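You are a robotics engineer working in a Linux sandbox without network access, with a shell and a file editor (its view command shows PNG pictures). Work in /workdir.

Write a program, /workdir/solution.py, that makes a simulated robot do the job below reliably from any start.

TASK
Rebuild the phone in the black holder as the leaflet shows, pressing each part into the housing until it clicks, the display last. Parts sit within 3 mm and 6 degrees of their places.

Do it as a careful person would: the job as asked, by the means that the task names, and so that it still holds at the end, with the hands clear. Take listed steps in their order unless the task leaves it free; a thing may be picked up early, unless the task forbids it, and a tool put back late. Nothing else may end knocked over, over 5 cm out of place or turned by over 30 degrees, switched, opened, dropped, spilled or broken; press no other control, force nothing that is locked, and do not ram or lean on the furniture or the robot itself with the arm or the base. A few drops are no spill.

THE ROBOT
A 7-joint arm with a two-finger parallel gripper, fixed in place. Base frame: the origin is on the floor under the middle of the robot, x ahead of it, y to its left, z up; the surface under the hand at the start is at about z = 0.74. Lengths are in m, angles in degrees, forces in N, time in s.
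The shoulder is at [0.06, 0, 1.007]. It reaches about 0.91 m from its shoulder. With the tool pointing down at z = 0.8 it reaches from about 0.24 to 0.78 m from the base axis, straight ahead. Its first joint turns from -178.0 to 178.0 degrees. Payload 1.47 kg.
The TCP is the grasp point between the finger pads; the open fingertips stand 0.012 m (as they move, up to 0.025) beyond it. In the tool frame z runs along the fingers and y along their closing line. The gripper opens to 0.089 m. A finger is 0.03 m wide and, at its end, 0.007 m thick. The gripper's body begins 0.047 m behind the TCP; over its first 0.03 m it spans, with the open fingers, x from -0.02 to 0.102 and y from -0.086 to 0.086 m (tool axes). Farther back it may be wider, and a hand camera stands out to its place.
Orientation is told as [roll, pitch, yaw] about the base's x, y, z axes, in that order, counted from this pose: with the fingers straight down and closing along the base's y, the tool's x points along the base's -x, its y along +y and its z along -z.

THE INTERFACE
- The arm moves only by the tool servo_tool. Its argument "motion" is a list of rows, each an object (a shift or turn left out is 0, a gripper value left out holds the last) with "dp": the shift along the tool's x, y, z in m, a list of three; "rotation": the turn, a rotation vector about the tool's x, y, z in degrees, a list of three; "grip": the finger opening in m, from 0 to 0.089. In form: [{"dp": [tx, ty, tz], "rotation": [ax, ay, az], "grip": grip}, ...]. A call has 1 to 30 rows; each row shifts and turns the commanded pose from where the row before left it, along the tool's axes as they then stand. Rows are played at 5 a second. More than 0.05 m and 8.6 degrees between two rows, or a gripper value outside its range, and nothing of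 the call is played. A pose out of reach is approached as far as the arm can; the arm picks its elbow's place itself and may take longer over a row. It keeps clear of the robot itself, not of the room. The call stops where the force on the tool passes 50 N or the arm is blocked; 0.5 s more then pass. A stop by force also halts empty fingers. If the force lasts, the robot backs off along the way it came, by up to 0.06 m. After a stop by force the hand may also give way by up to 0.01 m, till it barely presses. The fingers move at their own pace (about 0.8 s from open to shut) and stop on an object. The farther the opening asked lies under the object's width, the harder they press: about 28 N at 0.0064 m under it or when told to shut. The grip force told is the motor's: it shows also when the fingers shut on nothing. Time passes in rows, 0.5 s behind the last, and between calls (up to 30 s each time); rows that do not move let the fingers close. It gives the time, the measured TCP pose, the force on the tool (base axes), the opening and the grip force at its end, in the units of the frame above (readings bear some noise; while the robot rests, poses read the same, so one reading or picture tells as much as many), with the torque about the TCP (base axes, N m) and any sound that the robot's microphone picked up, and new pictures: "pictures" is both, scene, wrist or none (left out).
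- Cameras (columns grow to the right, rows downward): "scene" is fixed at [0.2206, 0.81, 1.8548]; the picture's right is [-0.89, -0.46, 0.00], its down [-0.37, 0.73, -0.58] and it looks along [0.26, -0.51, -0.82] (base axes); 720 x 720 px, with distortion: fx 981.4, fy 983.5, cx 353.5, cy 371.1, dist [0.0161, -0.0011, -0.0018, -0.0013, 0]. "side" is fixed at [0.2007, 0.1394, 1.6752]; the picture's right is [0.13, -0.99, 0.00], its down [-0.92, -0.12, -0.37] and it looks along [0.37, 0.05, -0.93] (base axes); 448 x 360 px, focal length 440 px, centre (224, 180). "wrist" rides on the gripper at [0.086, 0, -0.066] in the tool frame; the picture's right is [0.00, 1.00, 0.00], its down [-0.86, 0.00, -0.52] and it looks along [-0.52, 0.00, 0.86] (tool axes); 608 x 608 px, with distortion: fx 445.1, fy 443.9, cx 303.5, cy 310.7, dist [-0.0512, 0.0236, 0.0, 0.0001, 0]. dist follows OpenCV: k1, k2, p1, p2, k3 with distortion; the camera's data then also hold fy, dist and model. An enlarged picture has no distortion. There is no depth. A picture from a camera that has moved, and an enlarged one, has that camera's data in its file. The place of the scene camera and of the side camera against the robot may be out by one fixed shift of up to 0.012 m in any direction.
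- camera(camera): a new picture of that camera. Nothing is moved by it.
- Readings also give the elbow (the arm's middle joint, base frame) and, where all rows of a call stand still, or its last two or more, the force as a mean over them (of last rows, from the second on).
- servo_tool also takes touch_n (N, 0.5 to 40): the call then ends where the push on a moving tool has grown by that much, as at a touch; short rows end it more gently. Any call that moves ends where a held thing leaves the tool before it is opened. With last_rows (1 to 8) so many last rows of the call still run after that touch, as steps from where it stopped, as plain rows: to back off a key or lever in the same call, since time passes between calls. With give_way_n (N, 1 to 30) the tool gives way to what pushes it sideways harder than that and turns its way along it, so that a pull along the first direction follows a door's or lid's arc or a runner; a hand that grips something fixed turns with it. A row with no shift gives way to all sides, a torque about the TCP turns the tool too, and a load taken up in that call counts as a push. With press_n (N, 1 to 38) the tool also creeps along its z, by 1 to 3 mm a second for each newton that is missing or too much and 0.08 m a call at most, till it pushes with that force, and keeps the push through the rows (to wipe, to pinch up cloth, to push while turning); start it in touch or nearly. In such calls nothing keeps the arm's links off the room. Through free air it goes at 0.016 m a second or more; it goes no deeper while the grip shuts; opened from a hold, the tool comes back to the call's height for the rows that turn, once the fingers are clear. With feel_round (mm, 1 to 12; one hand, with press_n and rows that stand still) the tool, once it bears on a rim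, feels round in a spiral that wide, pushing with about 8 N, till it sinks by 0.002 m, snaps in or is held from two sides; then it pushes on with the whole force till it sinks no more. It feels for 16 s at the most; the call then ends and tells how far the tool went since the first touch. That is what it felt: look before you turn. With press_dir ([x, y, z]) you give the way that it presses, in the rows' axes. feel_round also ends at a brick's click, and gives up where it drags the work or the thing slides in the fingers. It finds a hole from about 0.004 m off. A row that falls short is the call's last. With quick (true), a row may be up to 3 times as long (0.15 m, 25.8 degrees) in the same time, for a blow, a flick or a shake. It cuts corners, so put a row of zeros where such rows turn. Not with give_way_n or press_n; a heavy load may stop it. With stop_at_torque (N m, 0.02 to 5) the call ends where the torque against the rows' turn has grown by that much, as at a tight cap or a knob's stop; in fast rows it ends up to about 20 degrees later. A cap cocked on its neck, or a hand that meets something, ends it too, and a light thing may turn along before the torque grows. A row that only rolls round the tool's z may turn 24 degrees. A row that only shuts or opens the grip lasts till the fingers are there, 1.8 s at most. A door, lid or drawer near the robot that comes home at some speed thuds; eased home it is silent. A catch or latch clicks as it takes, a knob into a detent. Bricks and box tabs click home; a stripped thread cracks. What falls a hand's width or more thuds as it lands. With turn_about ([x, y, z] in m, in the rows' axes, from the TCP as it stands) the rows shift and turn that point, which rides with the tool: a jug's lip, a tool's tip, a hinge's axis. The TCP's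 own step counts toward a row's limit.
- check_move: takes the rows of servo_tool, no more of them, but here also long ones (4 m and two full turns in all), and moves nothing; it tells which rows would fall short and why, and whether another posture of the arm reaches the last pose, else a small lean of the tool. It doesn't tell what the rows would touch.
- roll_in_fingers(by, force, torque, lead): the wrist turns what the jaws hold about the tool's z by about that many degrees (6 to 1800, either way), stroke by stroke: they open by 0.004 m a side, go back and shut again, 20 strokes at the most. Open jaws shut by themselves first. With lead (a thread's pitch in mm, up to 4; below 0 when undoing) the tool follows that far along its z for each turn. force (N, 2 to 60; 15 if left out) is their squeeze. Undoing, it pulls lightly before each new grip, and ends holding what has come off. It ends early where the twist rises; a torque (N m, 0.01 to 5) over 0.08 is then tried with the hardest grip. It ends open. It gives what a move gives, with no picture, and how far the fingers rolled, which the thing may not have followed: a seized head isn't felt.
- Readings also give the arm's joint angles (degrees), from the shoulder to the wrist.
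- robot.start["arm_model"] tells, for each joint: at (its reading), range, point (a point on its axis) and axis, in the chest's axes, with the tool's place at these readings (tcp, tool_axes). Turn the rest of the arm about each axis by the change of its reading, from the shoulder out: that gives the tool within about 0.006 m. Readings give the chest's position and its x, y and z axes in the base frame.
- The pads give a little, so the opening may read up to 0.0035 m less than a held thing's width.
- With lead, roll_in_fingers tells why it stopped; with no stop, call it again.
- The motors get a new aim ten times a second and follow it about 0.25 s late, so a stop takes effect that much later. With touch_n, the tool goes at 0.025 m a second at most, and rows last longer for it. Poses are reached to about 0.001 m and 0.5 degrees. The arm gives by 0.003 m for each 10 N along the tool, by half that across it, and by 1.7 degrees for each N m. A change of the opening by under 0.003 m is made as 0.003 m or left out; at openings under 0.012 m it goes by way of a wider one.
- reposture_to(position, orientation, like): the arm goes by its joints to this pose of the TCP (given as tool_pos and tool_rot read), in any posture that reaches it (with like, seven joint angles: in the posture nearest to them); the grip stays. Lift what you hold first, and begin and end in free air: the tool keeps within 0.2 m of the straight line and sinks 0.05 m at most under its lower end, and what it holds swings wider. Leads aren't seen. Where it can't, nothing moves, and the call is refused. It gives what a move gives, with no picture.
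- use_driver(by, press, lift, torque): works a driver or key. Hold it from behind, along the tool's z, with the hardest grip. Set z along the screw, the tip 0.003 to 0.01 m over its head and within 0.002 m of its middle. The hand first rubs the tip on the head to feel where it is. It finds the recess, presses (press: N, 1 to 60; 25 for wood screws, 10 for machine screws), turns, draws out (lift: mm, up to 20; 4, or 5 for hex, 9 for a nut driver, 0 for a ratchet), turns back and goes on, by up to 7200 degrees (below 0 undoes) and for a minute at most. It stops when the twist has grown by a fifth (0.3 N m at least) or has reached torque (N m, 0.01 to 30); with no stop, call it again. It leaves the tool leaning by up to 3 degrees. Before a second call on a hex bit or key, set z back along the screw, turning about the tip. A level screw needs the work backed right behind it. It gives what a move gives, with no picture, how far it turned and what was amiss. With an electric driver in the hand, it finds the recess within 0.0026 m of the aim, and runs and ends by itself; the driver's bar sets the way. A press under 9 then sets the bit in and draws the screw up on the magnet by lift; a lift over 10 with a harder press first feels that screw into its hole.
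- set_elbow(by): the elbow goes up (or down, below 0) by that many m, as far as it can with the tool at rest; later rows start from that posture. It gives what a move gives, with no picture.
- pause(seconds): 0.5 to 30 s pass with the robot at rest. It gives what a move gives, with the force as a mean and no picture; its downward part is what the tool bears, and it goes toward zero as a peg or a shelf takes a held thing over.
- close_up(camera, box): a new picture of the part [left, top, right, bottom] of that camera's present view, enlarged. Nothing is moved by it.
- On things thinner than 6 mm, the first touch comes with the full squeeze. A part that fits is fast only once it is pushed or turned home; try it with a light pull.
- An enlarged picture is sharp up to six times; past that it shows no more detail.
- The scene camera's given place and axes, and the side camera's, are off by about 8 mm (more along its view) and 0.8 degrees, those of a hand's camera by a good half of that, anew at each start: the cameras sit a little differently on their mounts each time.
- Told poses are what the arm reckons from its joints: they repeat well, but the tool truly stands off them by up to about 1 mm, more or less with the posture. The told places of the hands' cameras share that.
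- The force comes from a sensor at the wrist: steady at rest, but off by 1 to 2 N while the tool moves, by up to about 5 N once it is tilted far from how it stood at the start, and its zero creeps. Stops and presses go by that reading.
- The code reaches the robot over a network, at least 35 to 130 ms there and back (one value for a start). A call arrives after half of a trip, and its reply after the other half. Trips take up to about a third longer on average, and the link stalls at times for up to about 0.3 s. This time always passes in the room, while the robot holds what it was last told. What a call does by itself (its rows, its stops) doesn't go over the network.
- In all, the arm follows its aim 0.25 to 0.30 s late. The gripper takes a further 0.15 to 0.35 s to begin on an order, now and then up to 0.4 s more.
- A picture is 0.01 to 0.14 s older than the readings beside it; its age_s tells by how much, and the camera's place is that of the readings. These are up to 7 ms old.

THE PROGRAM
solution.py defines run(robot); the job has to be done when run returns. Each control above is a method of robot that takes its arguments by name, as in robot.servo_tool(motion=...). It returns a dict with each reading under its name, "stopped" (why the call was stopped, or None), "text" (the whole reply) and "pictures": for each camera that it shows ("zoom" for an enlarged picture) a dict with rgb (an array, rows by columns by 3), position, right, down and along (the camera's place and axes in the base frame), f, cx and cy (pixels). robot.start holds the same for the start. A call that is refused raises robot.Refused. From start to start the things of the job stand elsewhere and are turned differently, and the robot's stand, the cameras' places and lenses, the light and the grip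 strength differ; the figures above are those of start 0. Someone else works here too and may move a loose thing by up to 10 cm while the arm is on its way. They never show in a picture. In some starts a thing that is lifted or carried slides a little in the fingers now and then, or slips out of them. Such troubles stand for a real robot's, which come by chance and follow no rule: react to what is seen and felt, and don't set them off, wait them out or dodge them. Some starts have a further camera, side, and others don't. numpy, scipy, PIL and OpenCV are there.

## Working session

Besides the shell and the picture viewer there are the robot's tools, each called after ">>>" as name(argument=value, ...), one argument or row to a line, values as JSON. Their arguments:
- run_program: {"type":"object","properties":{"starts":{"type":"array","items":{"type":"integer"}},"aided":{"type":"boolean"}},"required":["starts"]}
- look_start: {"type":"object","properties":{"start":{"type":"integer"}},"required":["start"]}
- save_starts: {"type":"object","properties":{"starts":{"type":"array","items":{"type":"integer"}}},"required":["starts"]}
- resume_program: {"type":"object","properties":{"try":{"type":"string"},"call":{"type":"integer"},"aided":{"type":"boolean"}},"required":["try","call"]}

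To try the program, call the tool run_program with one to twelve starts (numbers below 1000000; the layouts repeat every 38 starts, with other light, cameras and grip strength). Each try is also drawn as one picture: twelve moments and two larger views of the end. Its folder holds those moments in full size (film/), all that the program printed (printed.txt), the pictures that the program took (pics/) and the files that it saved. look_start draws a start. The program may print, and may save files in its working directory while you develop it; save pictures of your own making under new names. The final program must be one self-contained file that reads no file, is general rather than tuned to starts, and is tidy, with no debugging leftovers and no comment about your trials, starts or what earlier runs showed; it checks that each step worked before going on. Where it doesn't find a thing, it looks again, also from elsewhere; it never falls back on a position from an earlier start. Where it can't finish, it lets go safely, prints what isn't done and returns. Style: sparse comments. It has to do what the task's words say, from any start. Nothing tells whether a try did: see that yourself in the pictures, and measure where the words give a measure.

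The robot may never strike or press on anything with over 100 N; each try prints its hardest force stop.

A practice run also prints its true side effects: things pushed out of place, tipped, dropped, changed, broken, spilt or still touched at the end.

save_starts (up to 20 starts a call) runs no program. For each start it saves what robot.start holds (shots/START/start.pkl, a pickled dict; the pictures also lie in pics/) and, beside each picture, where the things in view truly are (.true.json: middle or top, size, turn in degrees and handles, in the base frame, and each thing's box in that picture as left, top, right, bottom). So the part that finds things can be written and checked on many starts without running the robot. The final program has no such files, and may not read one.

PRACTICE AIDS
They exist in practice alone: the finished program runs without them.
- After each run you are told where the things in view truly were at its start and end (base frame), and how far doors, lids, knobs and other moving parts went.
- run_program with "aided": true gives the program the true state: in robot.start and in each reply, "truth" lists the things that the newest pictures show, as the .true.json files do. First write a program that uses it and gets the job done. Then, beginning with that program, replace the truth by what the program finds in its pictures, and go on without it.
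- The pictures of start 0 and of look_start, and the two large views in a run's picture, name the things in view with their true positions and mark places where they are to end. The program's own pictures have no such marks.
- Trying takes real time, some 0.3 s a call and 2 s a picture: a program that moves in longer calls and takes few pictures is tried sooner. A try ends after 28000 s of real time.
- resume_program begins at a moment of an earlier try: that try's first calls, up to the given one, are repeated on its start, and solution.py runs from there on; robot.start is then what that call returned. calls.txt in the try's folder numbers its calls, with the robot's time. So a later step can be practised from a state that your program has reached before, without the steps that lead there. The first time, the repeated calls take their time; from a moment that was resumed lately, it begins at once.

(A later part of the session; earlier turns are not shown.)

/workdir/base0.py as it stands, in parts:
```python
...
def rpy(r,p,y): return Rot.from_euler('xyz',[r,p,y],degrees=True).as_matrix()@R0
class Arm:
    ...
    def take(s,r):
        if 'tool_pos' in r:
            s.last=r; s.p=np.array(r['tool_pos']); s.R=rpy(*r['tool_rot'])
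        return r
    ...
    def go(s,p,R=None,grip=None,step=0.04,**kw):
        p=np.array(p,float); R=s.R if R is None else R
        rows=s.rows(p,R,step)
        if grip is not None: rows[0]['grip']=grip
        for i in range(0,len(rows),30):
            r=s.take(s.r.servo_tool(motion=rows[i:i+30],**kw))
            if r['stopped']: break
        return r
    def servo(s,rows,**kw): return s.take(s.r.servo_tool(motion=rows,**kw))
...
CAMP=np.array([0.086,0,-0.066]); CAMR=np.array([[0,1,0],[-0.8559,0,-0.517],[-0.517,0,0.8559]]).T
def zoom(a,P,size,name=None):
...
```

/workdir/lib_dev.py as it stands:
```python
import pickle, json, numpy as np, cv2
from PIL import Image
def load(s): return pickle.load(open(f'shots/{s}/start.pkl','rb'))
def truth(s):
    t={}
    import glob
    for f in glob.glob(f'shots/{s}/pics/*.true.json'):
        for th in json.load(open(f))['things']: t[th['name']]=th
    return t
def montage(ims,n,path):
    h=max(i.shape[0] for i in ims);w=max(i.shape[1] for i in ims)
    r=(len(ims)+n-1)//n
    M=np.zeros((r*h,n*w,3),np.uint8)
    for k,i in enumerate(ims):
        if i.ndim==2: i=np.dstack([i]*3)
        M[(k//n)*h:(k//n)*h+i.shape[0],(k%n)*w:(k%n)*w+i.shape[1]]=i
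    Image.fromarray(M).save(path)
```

View /workdir/m.png

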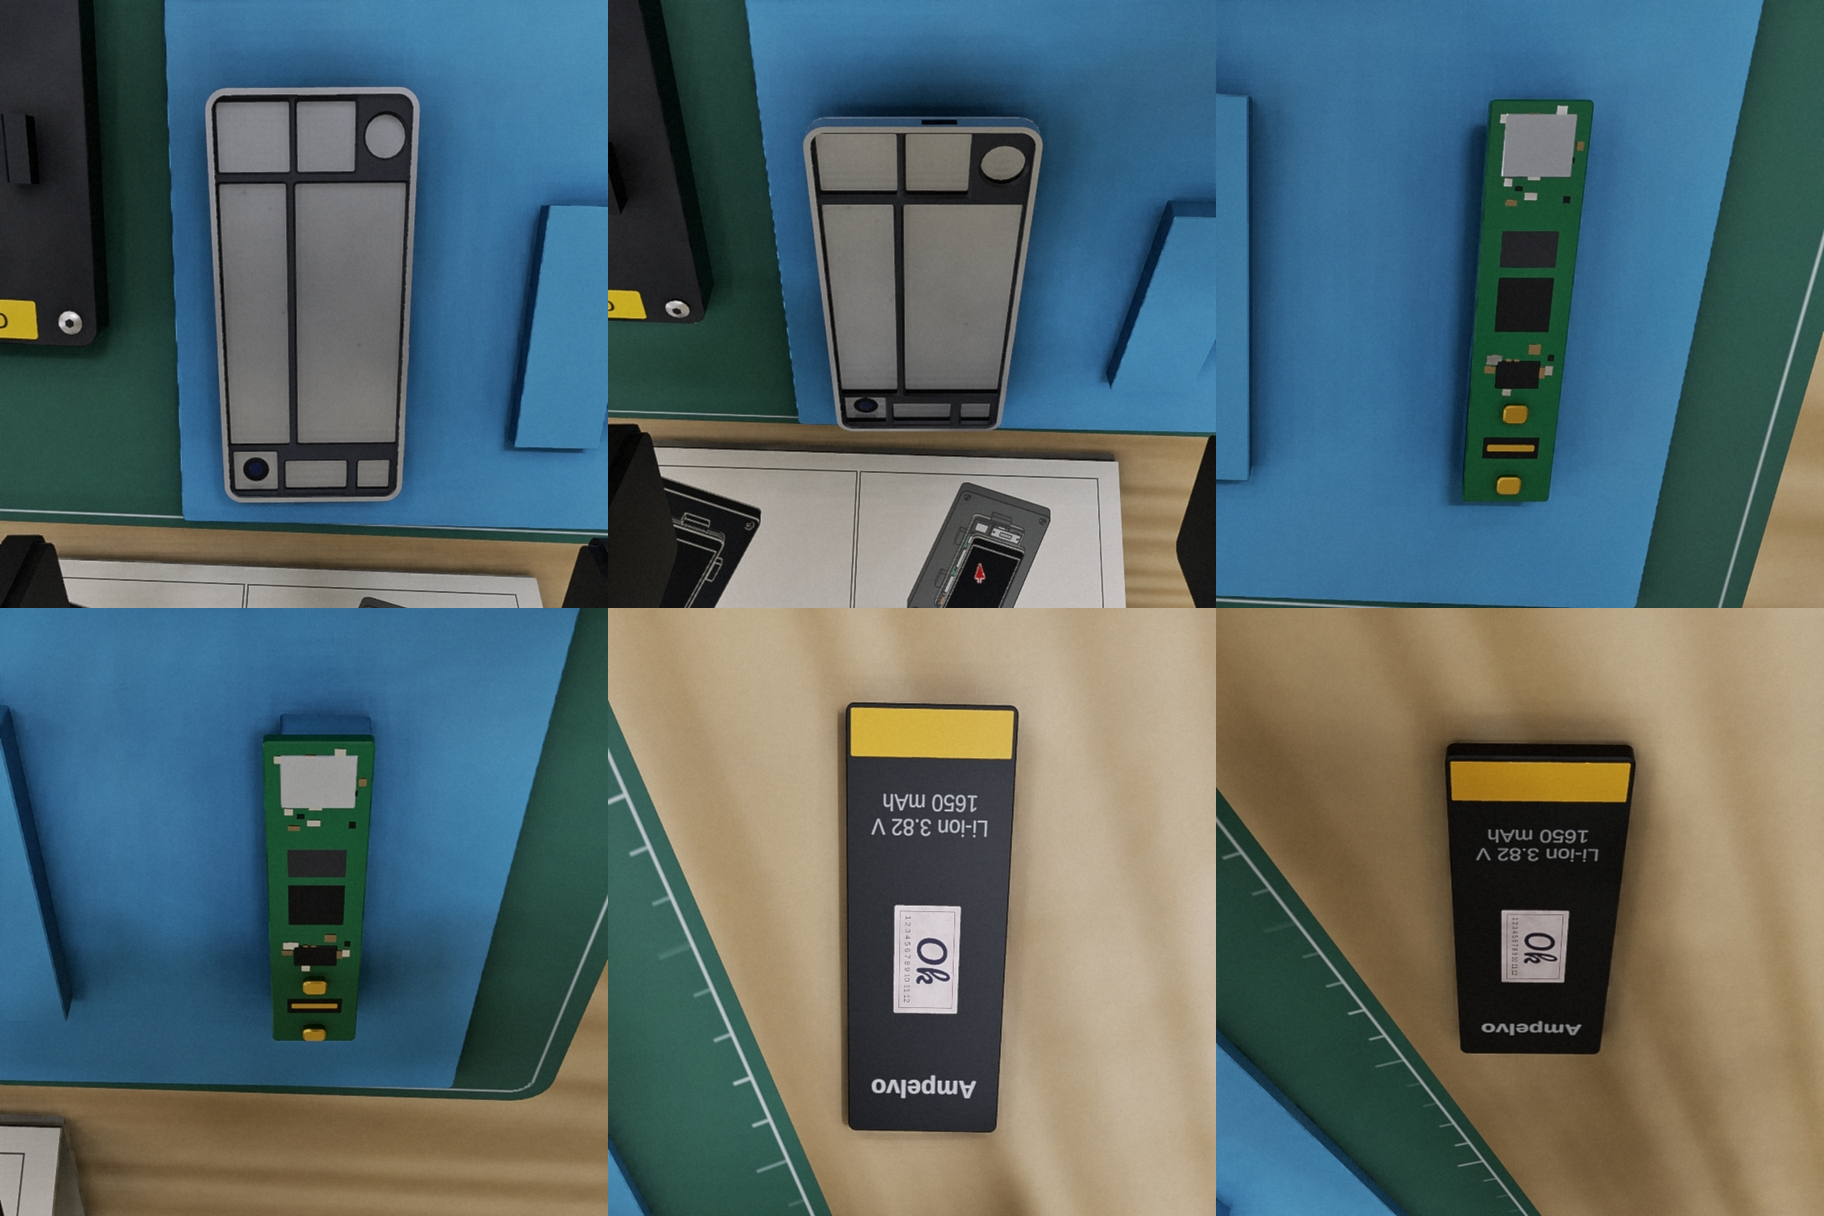

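View /workdir/m2.png

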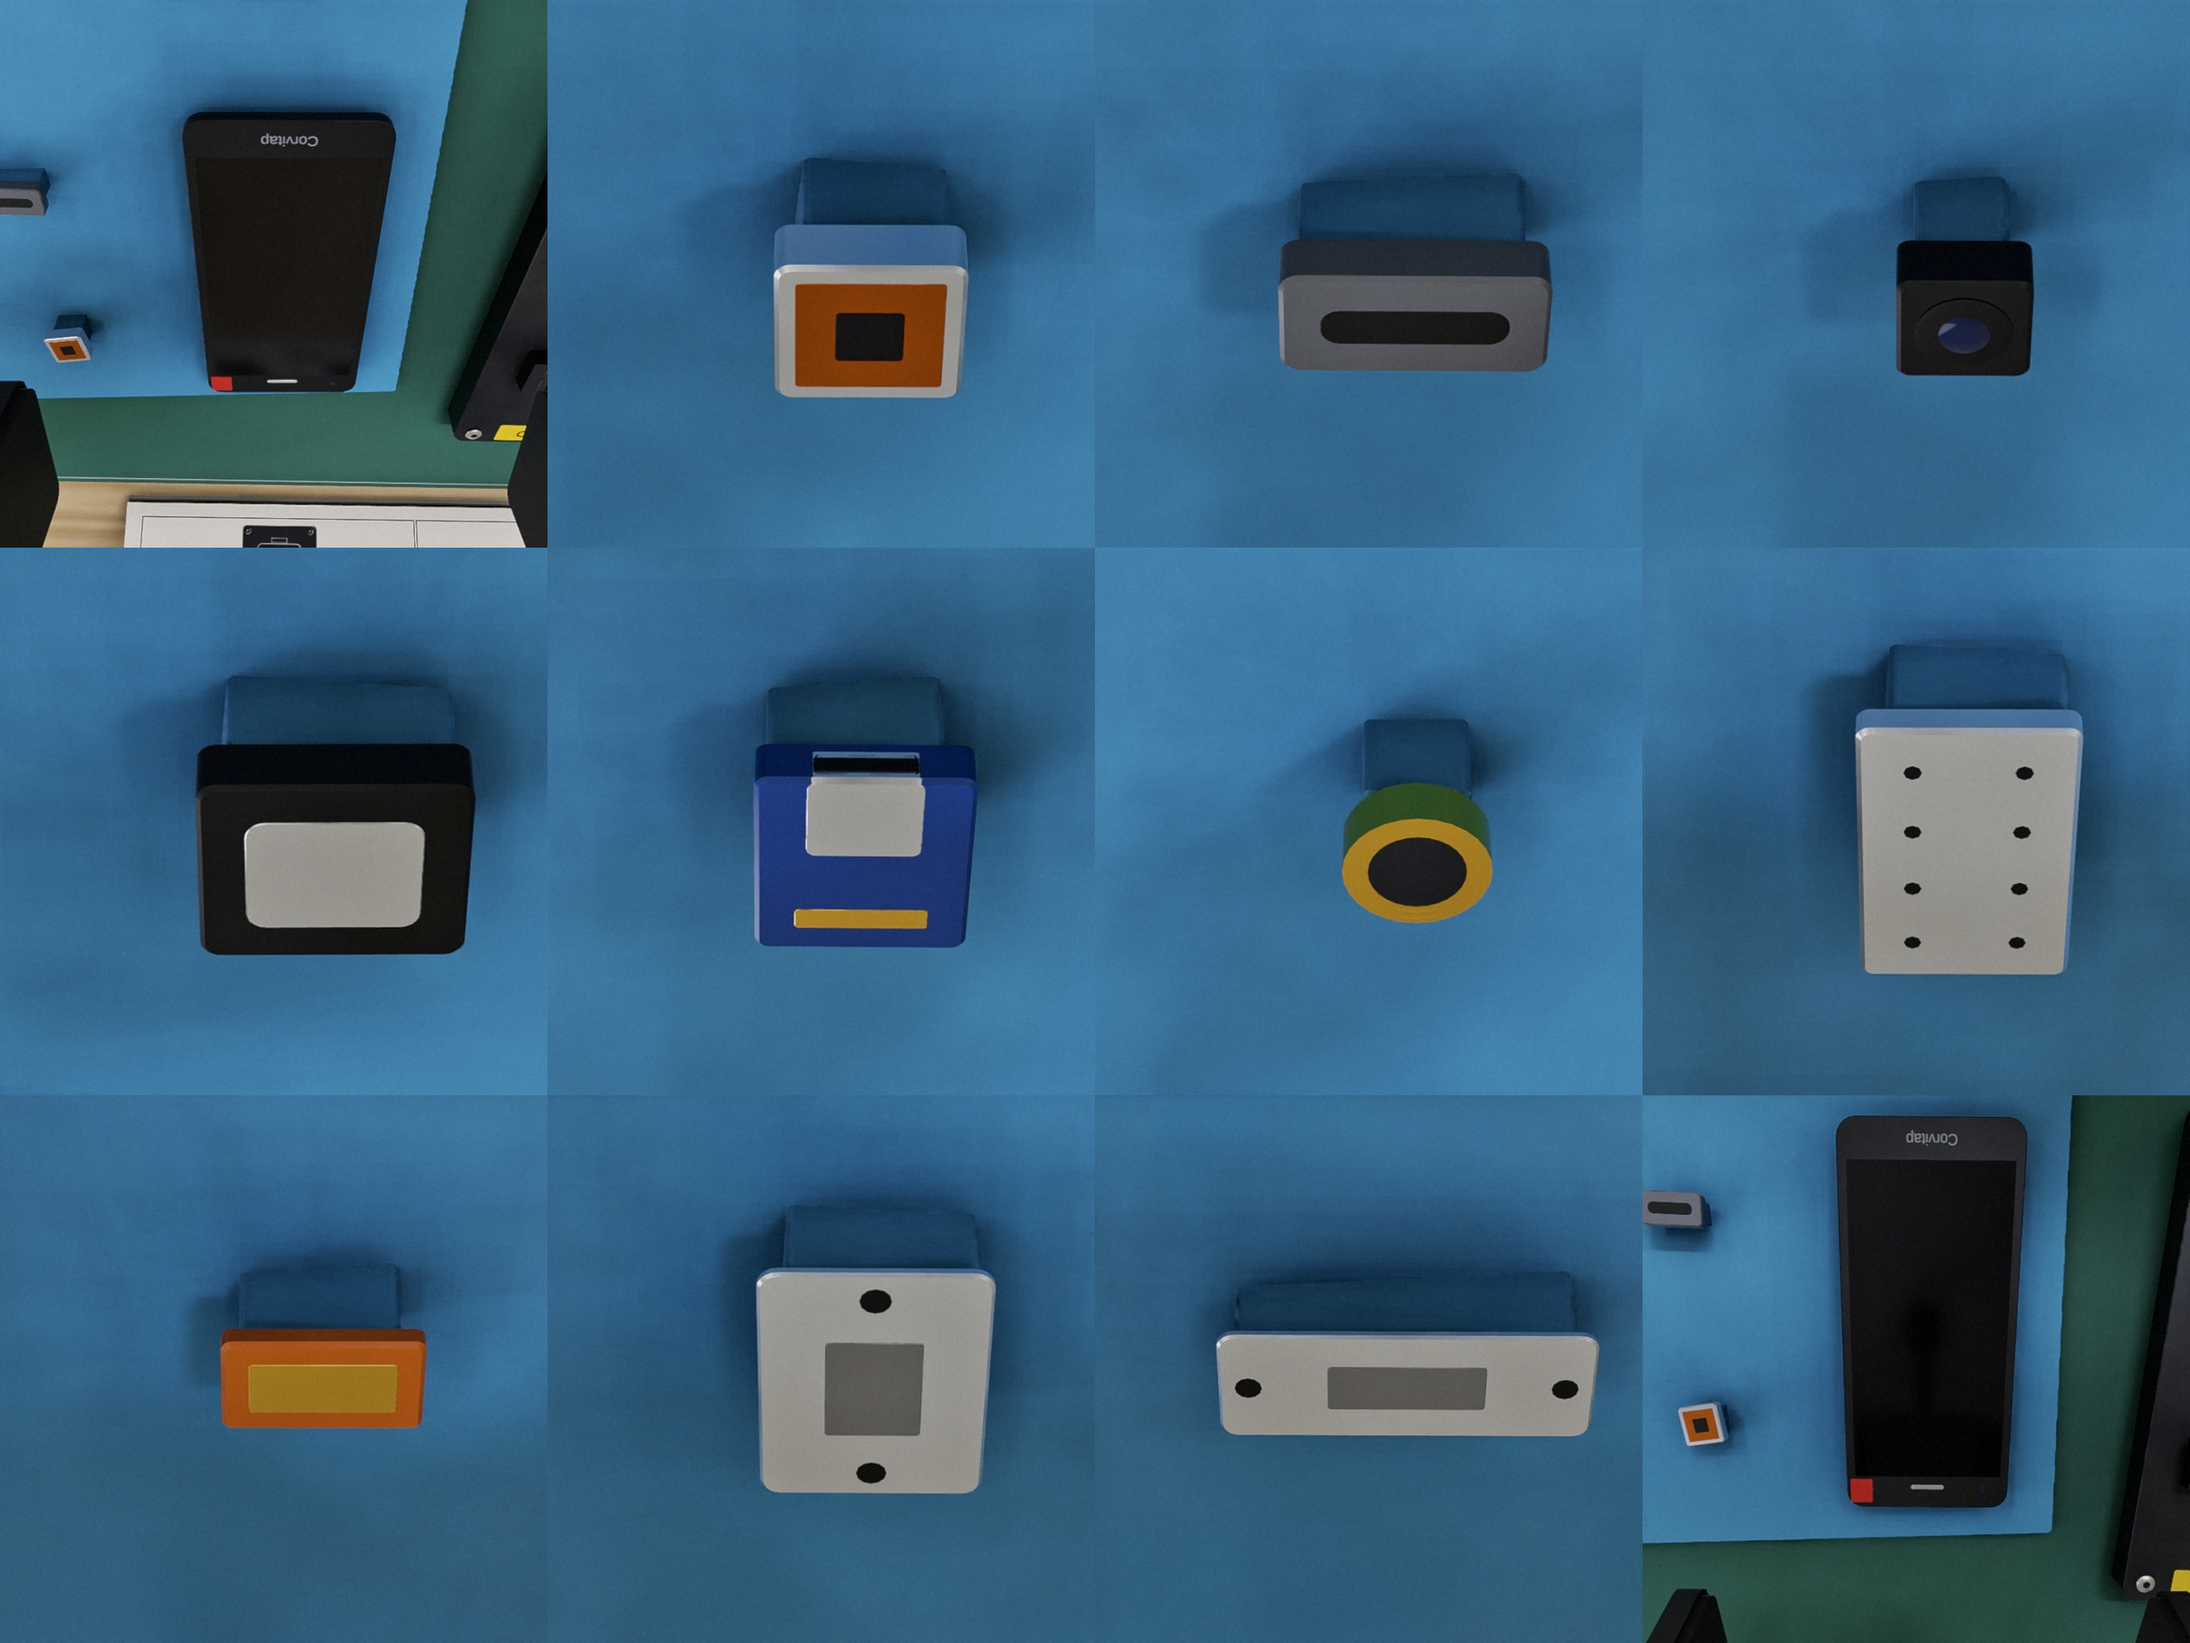

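```bash
cd /workdir; cat > t2.py <<'E'
def run(robot):
    a=Arm(robot)
    def sh(tag):
        r=a.last; print(tag,r['time_s'],r['tool_pos'],r['tool_rot'],r['ft_force'],r['grip_width'],r['finger_force'],r['joint angles'],r['stopped'])
    a.go([0.55,-0.12,0.86],rpy(0,0,10)); sh('go')
    for k in range(3): a.servo([{}]); sh('still')
    for ax in range(3):
        for d in (1,1,1,1,-1,-1,-1,-1):
            dp=[0,0,0];dp[ax]=d*0.0003
            a.servo([{'dp':dp}]); sh(f'{ax} {d}')
    for k in range(3):
        a.servo([{'dp':[0,0,0.01]}]*2); sh('down')
        a.servo([{'dp':[0,0,-0.01]}]*2); sh('up')
    for k in range(2):
        a.servo([{'dp':[0,0,0.002]}]*10); sh('sdown')
        a.servo([{'dp':[0,0,-0.002]}]*10); sh('sup')
    # holder views
    P=np.array([0.622,-0.118,0.752]);k=0
    for yaw,pitch,roll,d,ang in [(10,0,0,0.22,25),(10,15,0,0.2,18),(10,-15,0,0.2,30),(50,0,0,0.2,25),(90,0,0,0.18,25),(90,0,15,0.2,20),(130,0,0,0.25,20),(90,0,0,0.32,15),(20,0,15,0.22,25),(20,0,-15,0.22,25),(10,0,0,0.33,10)]:
        R=rpy(0,0,yaw)@Rot.from_euler('xy',[roll,pitch],degrees=True).as_matrix()
        ray=R@np.array([-np.sin(np.radians(ang)),0,np.cos(np.radians(ang))])
        a.go(P-ray*d-R@CAMP,R); r=a.servo([{}],pictures='wrist'); sh('view')
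        z=dict(r['pictures']['wrist']);z['tool_pos']=r['tool_pos'];z['tool_rot']=r['tool_rot'];z['joints']=r['joint angles'];pickle.dump(z,open(f'full{k}.pkl','wb'))
        zoom(a,P,0.23,f'holder{k}');k+=1
    a.go([0.45,-0.15,0.80],rpy(0,0,10))
    for g in (0.089,0.075,0.06,0.045,0.032,0.02,0.01,0.0):
        a.servo([{'grip':g}]); a.servo([{}]*2); sh('grip')
        a.go([0.45,-0.15,0.772])
        r=a.servo([{'dp':[0,0,0.001]}]*30,touch_n=2); sh('touch'); 
        r=a.take(robot.pause(seconds=0.5)); sh('pause')
        zoom(a,a.p+a.R@[0,0,0.02],g+0.04,f'fing{int(g*1000)}')
        a.servo([{'dp':[0,0,-0.02]}]); sh('up')
    print(r['text'])
    print(robot.check_move(motion=[{'dp':[-0.4,0,0]}]))
E
cat base0.py t2.py > solution.py
```

```text
(no output)
```

>>> run_program(
  starts=[19],
  aided=true,
)

```text
start 19: the program ran to its end; ended at 144 s after 129 calls; force stops 0; side effects: none; picture: runs/005_start19/film.png
truly, at the start (base frame, m): phone housing middle [0.684, 0.01, 0.755], turned -87.0 degrees; main board middle [0.686, 0.165, 0.754], turned -87.0 degrees; flat battery middle [0.433, -0.02, 0.742], turned -21.0 degrees; main camera middle [0.634, -0.323, 0.754], turned -80.0 degrees; earpiece middle [0.564, -0.328, 0.754], turned -90.0 degrees; selfie camera middle [0.638, -0.378, 0.754], turned -91.0 degrees; loudspeaker middle [0.474, -0.255, 0.754], turned -81.0 degrees; charging module middle [0.479, -0.324, 0.754], turned -92.0 degrees; vibration motor middle [0.568, -0.383, 0.754], turned -86.0 degrees; shield can middle [0.559, -0.003, 0.753], turned -85.0 degrees; display link middle [0.558, 0.052, 0.753], turned -94.0 degrees; link cover middle [0.557, 0.107, 0.752], turned -86.0 degrees; motor bracket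 middle [0.555, 0.167, 0.752], turned -93.0 degrees; display panel middle [0.598, -0.244, 0.752], turned -88.0 degrees; small parts board middle [0.558, -0.309, 0.746], turned -86.0 degrees
truly, at the end (base frame, m): phone housing middle [0.684, 0.01, 0.755], turned -87.0 degrees; main board middle [0.686, 0.165, 0.754], turned -87.0 degrees; flat battery middle [0.433, -0.02, 0.742], turned -21.0 degrees; main camera middle [0.634, -0.323, 0.754], turned -80.0 degrees; earpiece middle [0.564, -0.328, 0.754], turned -90.0 degrees; selfie camera middle [0.638, -0.378, 0.754], turned -91.0 degrees; loudspeaker middle [0.474, -0.255, 0.754], turned -81.0 degrees; charging module middle [0.479, -0.324, 0.754], turned -92.0 degrees; vibration motor middle [0.568, -0.383, 0.754], turned -86.0 degrees; shield can middle [0.559, -0.003, 0.753], turned -85.0 degrees; link cover middle [0.557, 0.107, 0.752], turned -86.0 degrees; motor bracket middle [0.555, 0.167, 0.752], turned -93.0 degrees; display panel middle [0.598, -0.244, 0.752], turned -88.0 degrees; small parts board middle [0.558, -0.309, 0.746], turned -86.0 degrees; large parts board middle [0.637, 0.084, 0.746], turned -89.0 degrees; phone leaflet middle [0.879, -0.11, 0.873], turned -90.0 degrees
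short': 'row 1 (row 1: joint 1 at its end (1 is at the shoulder); short by 0.068 m and 0.0 degrees; no clear posture reaches the last pose from here)', 'truth': [{'name': 'phone housing', 'centre': [0.684, 0.01, 0.755], 'size': [0.06, 0.128, 0.005], 'yaw': -87.0, 'tilt': 0, 'foot_top_z': [0.752, 0.757]}, {'name': 'main board', 'centre': [0.686, 0.165, 0.754], 'size': [0.019, 0.082, 0.005], 'yaw': -87.0, 'tilt': 0, 'foot_top_z': [0.752, 0.757]}, {'name': 'flat battery', 'centre': [0.433, -0.02, 0.742], 'size': [0.032, 0.082, 0.005], 'yaw': -21.0, 'tilt': 0, 'foot_top_z': [0.74, 0.745]}, {'name': 'main camera', 'centre': [0.634, -0.323, 0.754], 'size': [0.014, 0.014, 0.005], 'yaw': -80.0, 'tilt': 0, 'foot_top_z': [0.752, 0.757]}, {'name': 'earpiece', 'centre': [0.564, -0.328, 0.754], 'size': [0.02, 0.01, 0.005], 'yaw': -90.0, 'tilt': 0, 'foot_top_z': [0.752, 0.757]}, {'name': 'selfie camera', 'centre': [0.638, -0.378, 0.754], 'size': [0.01, 0.01, 0.005], 'yaw': -91.0, 'tilt': 0, 'foot_top_z': [0.752, 0.757]}, {'name': 'loudspeaker', 'centre': [0.474, -0.255, 0.754], 'size': [0.02, 0.018, 0.005], 'yaw': -81.0, 'tilt': 0, 'foot_top_z': [0.752, 0.757]}, {'name': 'charging module', 'centre': [0.479, -0.324, 0.754], 'size': [0.016, 0.018, 0.004], 'yaw': -92.0, 'tilt': 0, 'foot_top_z': [0.752, 0.756]}, {'name': 'vibration motor', 'centre': [0.568, -0.383, 0.754], 'size': [0.011, 0.011, 0.004], 'yaw': -86.0, 'tilt': 0, 'foot_top_z': [0.752, 0.756]}, {'name': 'shield can', 'centre': [0.559, -0.003, 0.753], 'size': [0.016, 0.026, 0.003], 'yaw': -85.0, 'tilt': 0, 'foot_top_z': [0.752, 0.755]}, {'name': 'display link', 'centre': [0.558, 0.052, 0.753], 'size': [0.015, 0.009, 0.002], 'yaw': -94.0, 'tilt': 0, 'foot_top_z': [0.752, 0.754]}, {'name': 'link cover', 'centre': [0.557, 0.107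, 0.752], 'size': [0.017, 0.023, 0.001], 'yaw': -86.0, 'tilt': 0, 'foot_top_z': [0.752, 0.753]}, {'name': 'motor bracket', 'centre': [0.555, 0.167, 0.752], 'size': [0.032, 0.012, 0.001], 'yaw': -93.0, 'tilt': 0, 'foot_top_z': [0.752, 0.753]}, {'name': 'display panel', 'centre': [0.598, -0.244, 0.752], 'size': [0.06, 0.128, 0.005], 'yaw': -88.0, 'tilt': 0, 'foot_top_z': [0.75, 0.754]}, {'name': 'small parts board', 'centre': [0.558, -0.309, 0.746], 'size': [0.22, 0.25, 0.012], 'yaw': -86.0, 'tilt': 0, 'foot_top_z': [0.74, 0.752]}, {'name': 'large parts board', 'centre': [0.637, 0.084, 0.746], 'size': [0.24, 0.25, 0.012], 'yaw': -89.0, 'tilt': 0, 'foot_top_z': [0.74, 0.752]}], 'pictures': {}}
```

```bash
cd /workdir; cat runs/005_start19/printed.txt | cut -c1-220
```

```text
go 2.0 [0.5496, -0.1198, 0.8598] [0.2, 0.0, 9.9] [0.2, 0.0, 0.1] 0.0888 0.1 [-127.0, -46.0, 101.1, 114.4, 50.9, 65.8, 122.0] None
still 2.9 [0.5498, -0.1203, 0.8605] [0.2, 0.0, 9.9] [0.0, 0.1, -0.2] 0.0888 0.1 [-127.1, -46.0, 101.1, 114.2, 50.9, 65.9, 122.0] None
still 3.8 [0.5497, -0.1204, 0.8605] [0.2, 0.0, 9.9] [-0.1, 0.1, -0.1] 0.0888 0.1 [-127.1, -46.0, 101.0, 114.2, 50.9, 65.9, 122.0] None
still 4.6 [0.5497, -0.1204, 0.8605] [0.2, 0.0, 9.9] [-0.1, 0.1, -0.2] 0.0888 0.0 [-127.1, -46.0, 101.0, 114.2, 50.9, 65.9, 122.0] None
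0 1 5.5 [0.5497, -0.1203, 0.8605] [0.2, 0.0, 9.9] [0.0, 0.2, -0.1] 0.0888 0.1 [-127.1, -46.0, 101.0, 114.2, 50.9, 65.9, 122.0] None
0 1 6.4 [0.5497, -0.1203, 0.8605] [0.2, 0.0, 9.9] [0.1, 0.2, -0.2] 0.0888 0.1 [-127.1, -46.0, 101.0, 114.2, 50.9, 65.9, 122.0] None
0 1 7.2 [0.5484, -0.1205, 0.8603] [0.2, 0.0, 9.9] [0.0, -0.1, -0.3] 0.0888 0.1 [-126.8, -45.9, 100.9, 114.6, 50.8, 65.8, 121.9] None
0 1 8.1 [0.5486, -0.1204, 0.8604] [0.2, 0.0, 9.9] [0.0, -0.2, -0.3] 0.0888 0.0 [-126.8, -45.9, 100.9, 114.5, 50.8, 65.8, 121.9] None
0 -1 9.0 [0.5486, -0.1204, 0.8604] [0.2, 0.0, 9.9] [0.0, -0.2, -0.2] 0.0888 0.0 [-126.8, -45.9, 100.9, 114.5, 50.8, 65.8, 121.9] None
0 -1 9.8 [0.55, -0.1204, 0.8603] [0.2, 0.0, 9.9] [-0.1, 0.0, -0.2] 0.0888 0.1 [-127.1, -46.0, 101.0, 114.2, 50.9, 65.9, 122.0] None
0 -1 10.7 [0.5498, -0.1205, 0.8602] [0.2, 0.0, 9.9] [-0.1, 0.0, -0.2] 0.0888 0.1 [-127.1, -46.0, 101.0, 114.2, 50.9, 65.9, 122.0] None
0 -1 11.5 [0.5498, -0.1205, 0.8603] [0.2, 0.0, 9.9] [-0.2, -0.1, -0.2] 0.0888 0.1 [-127.1, -46.0, 101.0, 114.2, 50.9, 65.9, 122.0] None
1 1 12.4 [0.5498, -0.1205, 0.8603] [0.2, 0.0, 9.9] [-0.1, 0.0, -0.1] 0.0888 0.2 [-127.1, -46.0, 101.0, 114.2, 50.9, 65.9, 122.0] None
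1 1 13.3 [0.5498, -0.1205, 0.8603] [0.2, 0.0, 9.9] [-0.1, 0.0, -0.2] 0.0888 0.0 [-127.1, -46.0, 101.0, 114.2, 50.9, 65.9, 122.0] None
1 1 14.1 [0.5498, -0.119, 0.8604] [0.2, 0.0, 9.9] [-0.2, 0.0, -0.1] 0.0888 0.2 [-126.8, -46.0, 101.0, 114.3, 50.9, 65.9, 122.2] None
1 1 15.0 [0.5499, -0.1189, 0.8604] [0.2, 0.0, 9.9] [-0.1, 0.1, -0.1] 0.0888 0.0 [-126.8, -46.0, 101.0, 114.3, 50.9, 65.9, 122.1] None
1 -1 15.9 [0.5499, -0.119, 0.8604] [0.2, 0.0, 9.9] [-0.1, 0.0, -0.1] 0.0888 0.0 [-126.8, -46.0, 101.0, 114.3, 50.9, 65.9, 122.1] None
1 -1 16.8 [0.5499, -0.119, 0.8604] [0.2, 0.0, 9.9] [-0.1, -0.2, -0.1] 0.0888 0.0 [-126.8, -46.0, 101.0, 114.3, 50.9, 65.9, 122.1] None
1 -1 17.6 [0.55, -0.1203, 0.8602] [0.2, 0.0, 9.9] [0.0, 0.2, 0.0] 0.0888 0.1 [-127.1, -46.0, 101.0, 114.2, 50.9, 65.9, 122.0] None
1 -1 18.5 [0.5499, -0.1204, 0.8601] [0.2, 0.0, 9.9] [0.0, 0.0, 0.0] 0.0888 0.0 [-127.1, -46.0, 101.0, 114.2, 50.9, 65.9, 122.0] None
2 1 19.4 [0.5499, -0.1204, 0.8602] [0.2, 0.0, 9.9] [-0.1, 0.2, 0.0] 0.0888 0.0 [-127.1, -46.0, 101.0, 114.2, 50.9, 65.9, 122.0] None
2 1 20.2 [0.5497, -0.1205, 0.8592] [0.2, 0.0, 9.9] [0.1, 0.2, 0.0] 0.0888 0.0 [-127.2, -46.1, 101.2, 114.2, 51.0, 65.8, 121.9] None
2 1 21.1 [0.5497, -0.1205, 0.8592] [0.2, 0.0, 9.9] [0.1, 0.2, 0.1] 0.0888 0.0 [-127.1, -46.1, 101.2, 114.3, 51.0, 65.8, 121.9] None
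2 1 21.9 [0.5497, -0.1205, 0.8593] [0.2, 0.0, 9.9] [0.2, 0.1, 0.0] 0.0888 0.1 [-127.1, -46.1, 101.2, 114.3, 51.0, 65.8, 121.9] None
2 -1 22.8 [0.5497, -0.1205, 0.8593] [0.2, 0.0, 9.9] [0.1, 0.1, 0.0] 0.0888 0.1 [-127.1, -46.1, 101.2, 114.3, 51.0, 65.8, 121.9] None
2 -1 23.6 [0.5497, -0.1205, 0.8593] [0.2, 0.0, 9.9] [0.0, 0.1, 0.1] 0.0888 0.1 [-127.1, -46.1, 101.2, 114.3, 51.0, 65.8, 121.9] None
2 -1 24.6 [0.5498, -0.1203, 0.8604] [0.2, 0.0, 9.9] [0.1, 0.2, -0.1] 0.0888 0.1 [-127.1, -46.0, 101.0, 114.2, 50.9, 65.9, 122.0] None
2 -1 25.5 [0.5498, -0.1203, 0.8604] [0.2, 0.0, 9.9] [0.3, 0.3, 0.1] 0.0888 0.1 [-127.1, -46.0, 101.0, 114.2, 50.9, 65.9, 122.0] None
down 26.6 [0.5499, -0.1208, 0.8399] [0.2, 0.1, 9.8] [-0.2, 0.0, -0.5] 0.0888 0.0 [-128.5, -47.4, 103.5, 114.9, 53.0, 64.0, 121.0] None
up 27.6 [0.5496, -0.1205, 0.8604] [0.2, 0.0, 9.9] [0.4, -0.1, 0.0] 0.0888 0.0 [-127.0, -46.2, 100.9, 114.3, 51.1, 66.0, 121.9] None
down 28.7 [0.55, -0.1203, 0.84] [0.2, 0.0, 9.8] [-0.2, 0.0, 0.0] 0.0888 0.0 [-128.4, -47.6, 103.4, 114.9, 53.2, 64.1, 120.9] None
up 29.8 [0.5498, -0.1199, 0.8598] [0.2, -0.1, 9.9] [0.2, 0.0, -0.1] 0.0888 0.1 [-126.9, -46.4, 100.8, 114.3, 51.3, 66.0, 121.8] None
down 30.9 [0.5499, -0.1202, 0.8404] [0.2, 0.0, 9.8] [-0.3, 0.1, 0.1] 0.0888 0.2 [-128.2, -47.7, 103.2, 115.0, 53.3, 64.2, 120.9] None
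up 31.9 [0.5496, -0.1199, 0.8606] [0.2, -0.1, 9.9] [-0.1, -0.2, 0.0] 0.0888 0.0 [-126.8, -46.5, 100.6, 114.3, 51.3, 66.2, 121.7] None
sdown 34.7 [0.5504, -0.1204, 0.8405] [0.2, 0.0, 9.9] [-0.2, 0.3, 0.1] 0.0888 0.0 [-128.3, -47.8, 103.2, 114.8, 53.4, 64.4, 120.8] None
sup 37.4 [0.5504, -0.1201, 0.8608] [0.2, 0.0, 9.9] [-0.3, -0.1, 0.1] 0.0888 0.1 [-126.9, -46.7, 100.6, 114.1, 51.5, 66.4, 121.7] None
sdown 40.1 [0.5499, -0.1204, 0.8402] [0.2, 0.0, 9.9] [0.3, 0.1, -0.1] 0.0888 0.1 [-128.2, -48.0, 103.1, 114.9, 53.6, 64.4, 120.7] None
sup 42.7 [0.5501, -0.1205, 0.8604] [0.2, 0.0, 9.9] [-0.1, 0.2, -0.3] 0.0888 0.1 [-126.9, -46.8, 100.5, 114.1, 51.7, 66.5, 121.6] None
view 44.9 [0.6144, -0.1189, 0.8853] [-0.2, 0.0, 9.9] [0.3, 0.1, 0.0] 0.0888 0.0 [-137.1, -50.8, 105.3, 97.1, 51.0, 73.5, 127.2] None
view 47.0 [0.6773, -0.108, 0.8656] [0.1, 15.2, 10.3] [-0.4, -0.1, 0.1] 0.0888 0.0 [-162.2, -66.7, 116.2, 51.9, 46.6, 97.8, 142.1] None
view 49.5 [0.5816, -0.1251, 0.8516] [-0.1, -15.2, 9.7] [0.0, 0.1, -0.3] 0.0888 0.0 [-127.8, -41.3, 105.1, 120.0, 65.0, 51.3, 112.1] None
view 52.4 [0.6225, -0.1169, 0.8675] [0.2, 0.1, 50.3] [-0.2, 0.2, -0.1] 0.0888 0.1 [-141.2, -47.7, 113.0, 96.3, 46.8, 69.0, 89.6] None
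view 55.1 [0.6226, -0.1076, 0.8489] [0.0, 0.0, 89.8] [0.0, 0.3, 0.1] 0.0888 0.2 [-143.4, -44.1, 120.0, 98.6, 42.4, 63.1, 53.1] None
view 57.2 [0.5897, -0.101, 0.8697] [-14.9, 0.0, 90.0] [0.0, 0.1, 0.1] 0.0888 0.0 [-128.5, -28.2, 113.3, 121.5, 46.7, 40.2, 46.0] None
view 60.1 [0.6213, -0.1175, 0.9204] [-0.1, 0.3, 129.9] [0.2, 0.1, 0.1] 0.0888 0.1 [-146.5, -34.6, 122.4, 94.7, 31.0, 67.9, 18.6] None
view 62.8 [0.622, -0.1152, 0.9952] [0.1, -0.4, 90.2] [0.2, 0.2, -0.3] 0.0888 0.0 [-143.6, -35.9, 112.7, 85.2, 33.5, 81.2, 57.7] None
view 66.3 [0.6039, -0.0879, 0.8808] [-15.3, 0.0, 20.1] [0.0, 0.1, -0.1] 0.0888 0.0 [-119.0, -53.8, 99.1, 110.1, 48.6, 58.0, 123.2] None
view 70.4 [0.6274, -0.1533, 0.8805] [15.1, -0.2, 19.8] [0.1, 0.3, -0.2] 0.0888 0.1 [-160.7, -52.5, 117.4, 78.4, 53.2, 89.9, 115.2] None
view 72.9 [0.6504, -0.1124, 1.0114] [0.1, 0.2, 10.1] [0.2, 0.4, -0.4] 0.0888 0.1 [-147.4, -47.0, 105.4, 72.5, 44.7, 91.3, 135.5] None
grip 77.2 [0.4505, -0.1505, 0.7994] [-0.2, -0.1, 10.2] [0.1, 0.3, -0.2] 0.0888 0.2 [-121.8, -41.3, 99.9, 135.2, 55.4, 52.0, 109.5] None
touch 83.3 [0.4498, -0.1504, 0.7516] [-0.2, -0.1, 10.2] [-0.1, 0.2, -0.1] 0.0888 0.0 [-129.3, -43.7, 110.7, 134.9, 62.3, 46.7, 105.6] stopped in row 23: the force on the tool changed by as much as was asked; the commande
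pause 84.4 [0.4497, -0.1504, 0.7516] [-0.2, -0.1, 10.2] [-0.2, 0.0, 0.0] 0.0888 0.0 [-129.3, -43.7, 110.7, 134.9, 62.3, 46.7, 105.6] None
up 85.4 [0.4497, -0.15, 0.7718] [-0.2, -0.1, 10.2] [-0.2, 0.1, -0.1] 0.0888 0.0 [-125.9, -42.2, 106.2, 135.5, 59.2, 48.5, 107.5] None
grip 87.7 [0.4498, -0.1501, 0.7717] [-0.2, -0.1, 10.2] [0.0, 0.1, -0.1] 0.0748 0.1 [-126.0, -42.2, 106.2, 135.4, 59.2, 48.6, 107.5] None
touch 92.7 [0.4501, -0.1501, 0.7566] [-0.2, -0.1, 10.2] [0.0, 0.2, 0.1] 0.0748 0.3 [-128.4, -43.5, 109.5, 135.0, 61.7, 47.3, 106.0] stopped in row 17: the force on the tool changed by as much as was asked; the commanded 
pause 93.8 [0.45, -0.1501, 0.7566] [-0.2, -0.1, 10.2] [0.1, 0.3, 0.0] 0.0748 0.2 [-128.4, -43.5, 109.5, 135.0, 61.7, 47.3, 106.0] None
up 94.9 [0.4491, -0.15, 0.7765] [-0.2, -0.2, 10.1] [-0.2, 0.1, 0.0] 0.0748 0.0 [-125.1, -42.1, 105.0, 135.5, 58.6, 49.1, 107.8] None
grip 97.2 [0.4494, -0.15, 0.7764] [-0.2, -0.1, 10.2] [-0.1, 0.1, -0.2] 0.06 0.2 [-125.2, -42.1, 105.1, 135.5, 58.6, 49.1, 107.8] None
touch 101.5 [0.4507, -0.1505, 0.7605] [-0.2, -0.1, 10.2] [0.2, -0.1, 0.4] 0.06 0.1 [-127.9, -43.4, 108.7, 134.9, 61.2, 47.8, 106.3] stopped in row 14: the force on the tool changed by as much as was asked; the commanded 
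pause 102.6 [0.4507, -0.1505, 0.7605] [-0.2, -0.1, 10.2] [0.1, -0.1, 0.5] 0.06 0.0 [-127.9, -43.4, 108.7, 134.9, 61.2, 47.8, 106.3] None
up 103.6 [0.4505, -0.1502, 0.78] [-0.2, -0.2, 10.2] [0.1, -0.1, -0.1] 0.06 0.0 [-124.7, -42.1, 104.3, 135.3, 58.2, 49.6, 108.0] None
grip 105.9 [0.4506, -0.1503, 0.78] [-0.2, -0.2, 10.2] [0.1, -0.1, -0.2] 0.0448 0.0 [-124.8, -42.1, 104.3, 135.3, 58.2, 49.7, 108.0] None
touch 109.8 [0.45, -0.1497, 0.7628] [-0.1, -0.1, 10.2] [-0.2, 0.1, 0.3] 0.0448 0.5 [-127.3, -43.3, 108.0, 135.1, 61.0, 48.2, 106.5] stopped in row 12: the force on the tool changed by as much as was asked; the commanded 
pause 110.9 [0.45, -0.1498, 0.7629] [-0.2, -0.1, 10.2] [0.0, 0.1, 0.1] 0.0448 0.2 [-127.2, -43.3, 108.0, 135.1, 61.0, 48.1, 106.5] None
up 111.9 [0.4498, -0.1497, 0.7824] [-0.2, -0.2, 10.1] [-0.3, 0.0, -0.3] 0.0448 0.0 [-124.0, -42.0, 103.6, 135.5, 58.0, 49.9, 108.2] None
grip 114.3 [0.45, -0.1496, 0.7824] [-0.2, -0.2, 10.2] [-0.1, 0.0, -0.4] 0.032 0.1 [-124.1, -42.0, 103.6, 135.5, 58.0, 50.0, 108.2] None
touch 117.9 [0.4499, -0.1507, 0.7641] [-0.2, -0.1, 10.2] [0.1, 0.3, 0.0] 0.032 0.2 [-127.1, -43.4, 107.6, 135.1, 60.9, 48.3, 106.4] stopped in row 11: the force on the tool changed by as much as was asked; the commanded 
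pause 119.0 [0.4498, -0.1507, 0.7641] [-0.2, -0.2, 10.1] [0.0, 0.3, -0.2] 0.032 0.2 [-127.1, -43.3, 107.6, 135.2, 61.0, 48.3, 106.4] None
up 120.0 [0.4498, -0.1507, 0.7839] [-0.2, -0.2, 10.1] [-0.2, 0.1, 0.1] 0.032 0.0 [-123.9, -42.1, 103.2, 135.5, 58.0, 50.2, 108.1] None
grip 122.3 [0.45, -0.1508, 0.7839] [-0.2, -0.2, 10.1] [0.0, -0.1, -0.1] 0.02 0.0 [-124.0, -42.1, 103.3, 135.4, 57.9, 50.2, 108.1] None
touch 125.7 [0.4501, -0.1496, 0.7645] [-0.2, -0.2, 10.2] [0.2, 0.0, 0.1] 0.02 0.0 [-126.8, -43.5, 107.4, 135.2, 61.0, 48.4, 106.5] stopped in row 10: the force on the tool changed by as much as was asked; the commanded p
pause 126.8 [0.45, -0.1496, 0.7645] [-0.2, -0.2, 10.1] [0.3, 0.0, 0.0] 0.02 0.1 [-126.8, -43.4, 107.4, 135.2, 61.0, 48.4, 106.5] None
up 127.8 [0.4494, -0.1494, 0.7838] [-0.2, -0.2, 10.1] [0.0, 0.3, -0.4] 0.02 0.0 [-123.6, -42.2, 103.0, 135.6, 58.1, 50.3, 108.1] None
grip 130.2 [0.4495, -0.1495, 0.784] [-0.2, -0.2, 10.1] [0.0, 0.4, -0.2] 0.01 0.0 [-123.6, -42.2, 103.0, 135.5, 58.0, 50.3, 108.2] None
touch 133.9 [0.4501, -0.1501, 0.7645] [-0.2, -0.2, 10.2] [0.1, 0.1, 0.3] 0.01 0.1 [-126.9, -43.6, 107.4, 135.1, 61.2, 48.5, 106.4] stopped in row 10: the force on the tool changed by as much as was asked; the commanded p
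pause 135.0 [0.45, -0.1501, 0.7645] [-0.2, -0.2, 10.1] [-0.1, -0.1, 0.1] 0.01 0.1 [-126.9, -43.6, 107.4, 135.1, 61.2, 48.5, 106.4] None
up 136.0 [0.4501, -0.1497, 0.7848] [-0.3, -0.2, 10.1] [0.2, 0.3, -0.1] 0.01 0.1 [-123.6, -42.3, 102.9, 135.4, 58.1, 50.5, 108.1] None
grip 138.1 [0.4503, -0.1498, 0.7847] [-0.2, -0.2, 10.1] [0.3, 0.0, -0.1] 0.0 22.2 [-123.7, -42.3, 102.9, 135.4, 58.1, 50.5, 108.2] None
touch 141.7 [0.4497, -0.1504, 0.7636] [-0.2, -0.2, 10.1] [0.5, 0.2, 0.3] 0.0 23.1 [-126.9, -43.8, 107.5, 135.2, 61.4, 48.5, 106.2] stopped in row 10: the force on the tool changed by as much as was asked; the commanded p
pause 142.8 [0.4496, -0.1504, 0.7636] [-0.2, -0.2, 10.1] [0.1, 0.2, 0.1] 0.0 22.5 [-126.9, -43.8, 107.5, 135.2, 61.5, 48.5, 106.1] None
up 143.8 [0.4498, -0.15, 0.7837] [-0.3, -0.3, 10.1] [0.1, 0.1, 0.0] 0.0 22.5 [-123.7, -42.5, 103.0, 135.5, 58.4, 50.4, 107.9] None
time_s: 142.8
tool_pos: [0.4496, -0.1504, 0.7636]
tool_rot: [-0.2, -0.2, 10.1]
ft_force: [0.1, 0.2, 0.1]
mean force: [0.25, 0.19, 0.16]
moment: [-0.03, 0.03, 0.0]
grip_width: 0.0
finger_force: 22.5
joint angles: [-126.9, -43.8, 107.5, 135.2, 61.5, 48.5, 106.1]
elbow: [0.2291, 0.141, 1.208]
chest position: [0.0001, 0.0, 1.007]
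chest axes: [[1.0, 0.0, 0.0], [0.0, 1.0, 0.0], [0.0, 0.0, 1.0]]
{'stopped': None, 'text': 'would fall short: row 1 (row 1: joint 1 at its end (1 is at the shoulder); short by 0.068 m and 0.0 degrees; no clear posture reaches the last pose from here)', 'would fall short': 'row 1 (row 
```

```bash
cd /workdir; grep touch runs/005_start19/printed.txt | head -1 | cut -c150-800; python3 -c "
from lib_dev import *
L=lambda n:pickle.load(open(f'runs/005_start19/{n}.pkl','rb'))['rgb']
montage([L(f'holder{k}') for k in (1,4,5)]+[L(f'fing{k}') for k in (60,20,0)],3,'m.png')
"
```

```text
23: the force on the tool changed by as much as was asked; the commanded pose now lies on the row's line, as far along as the tool got
```

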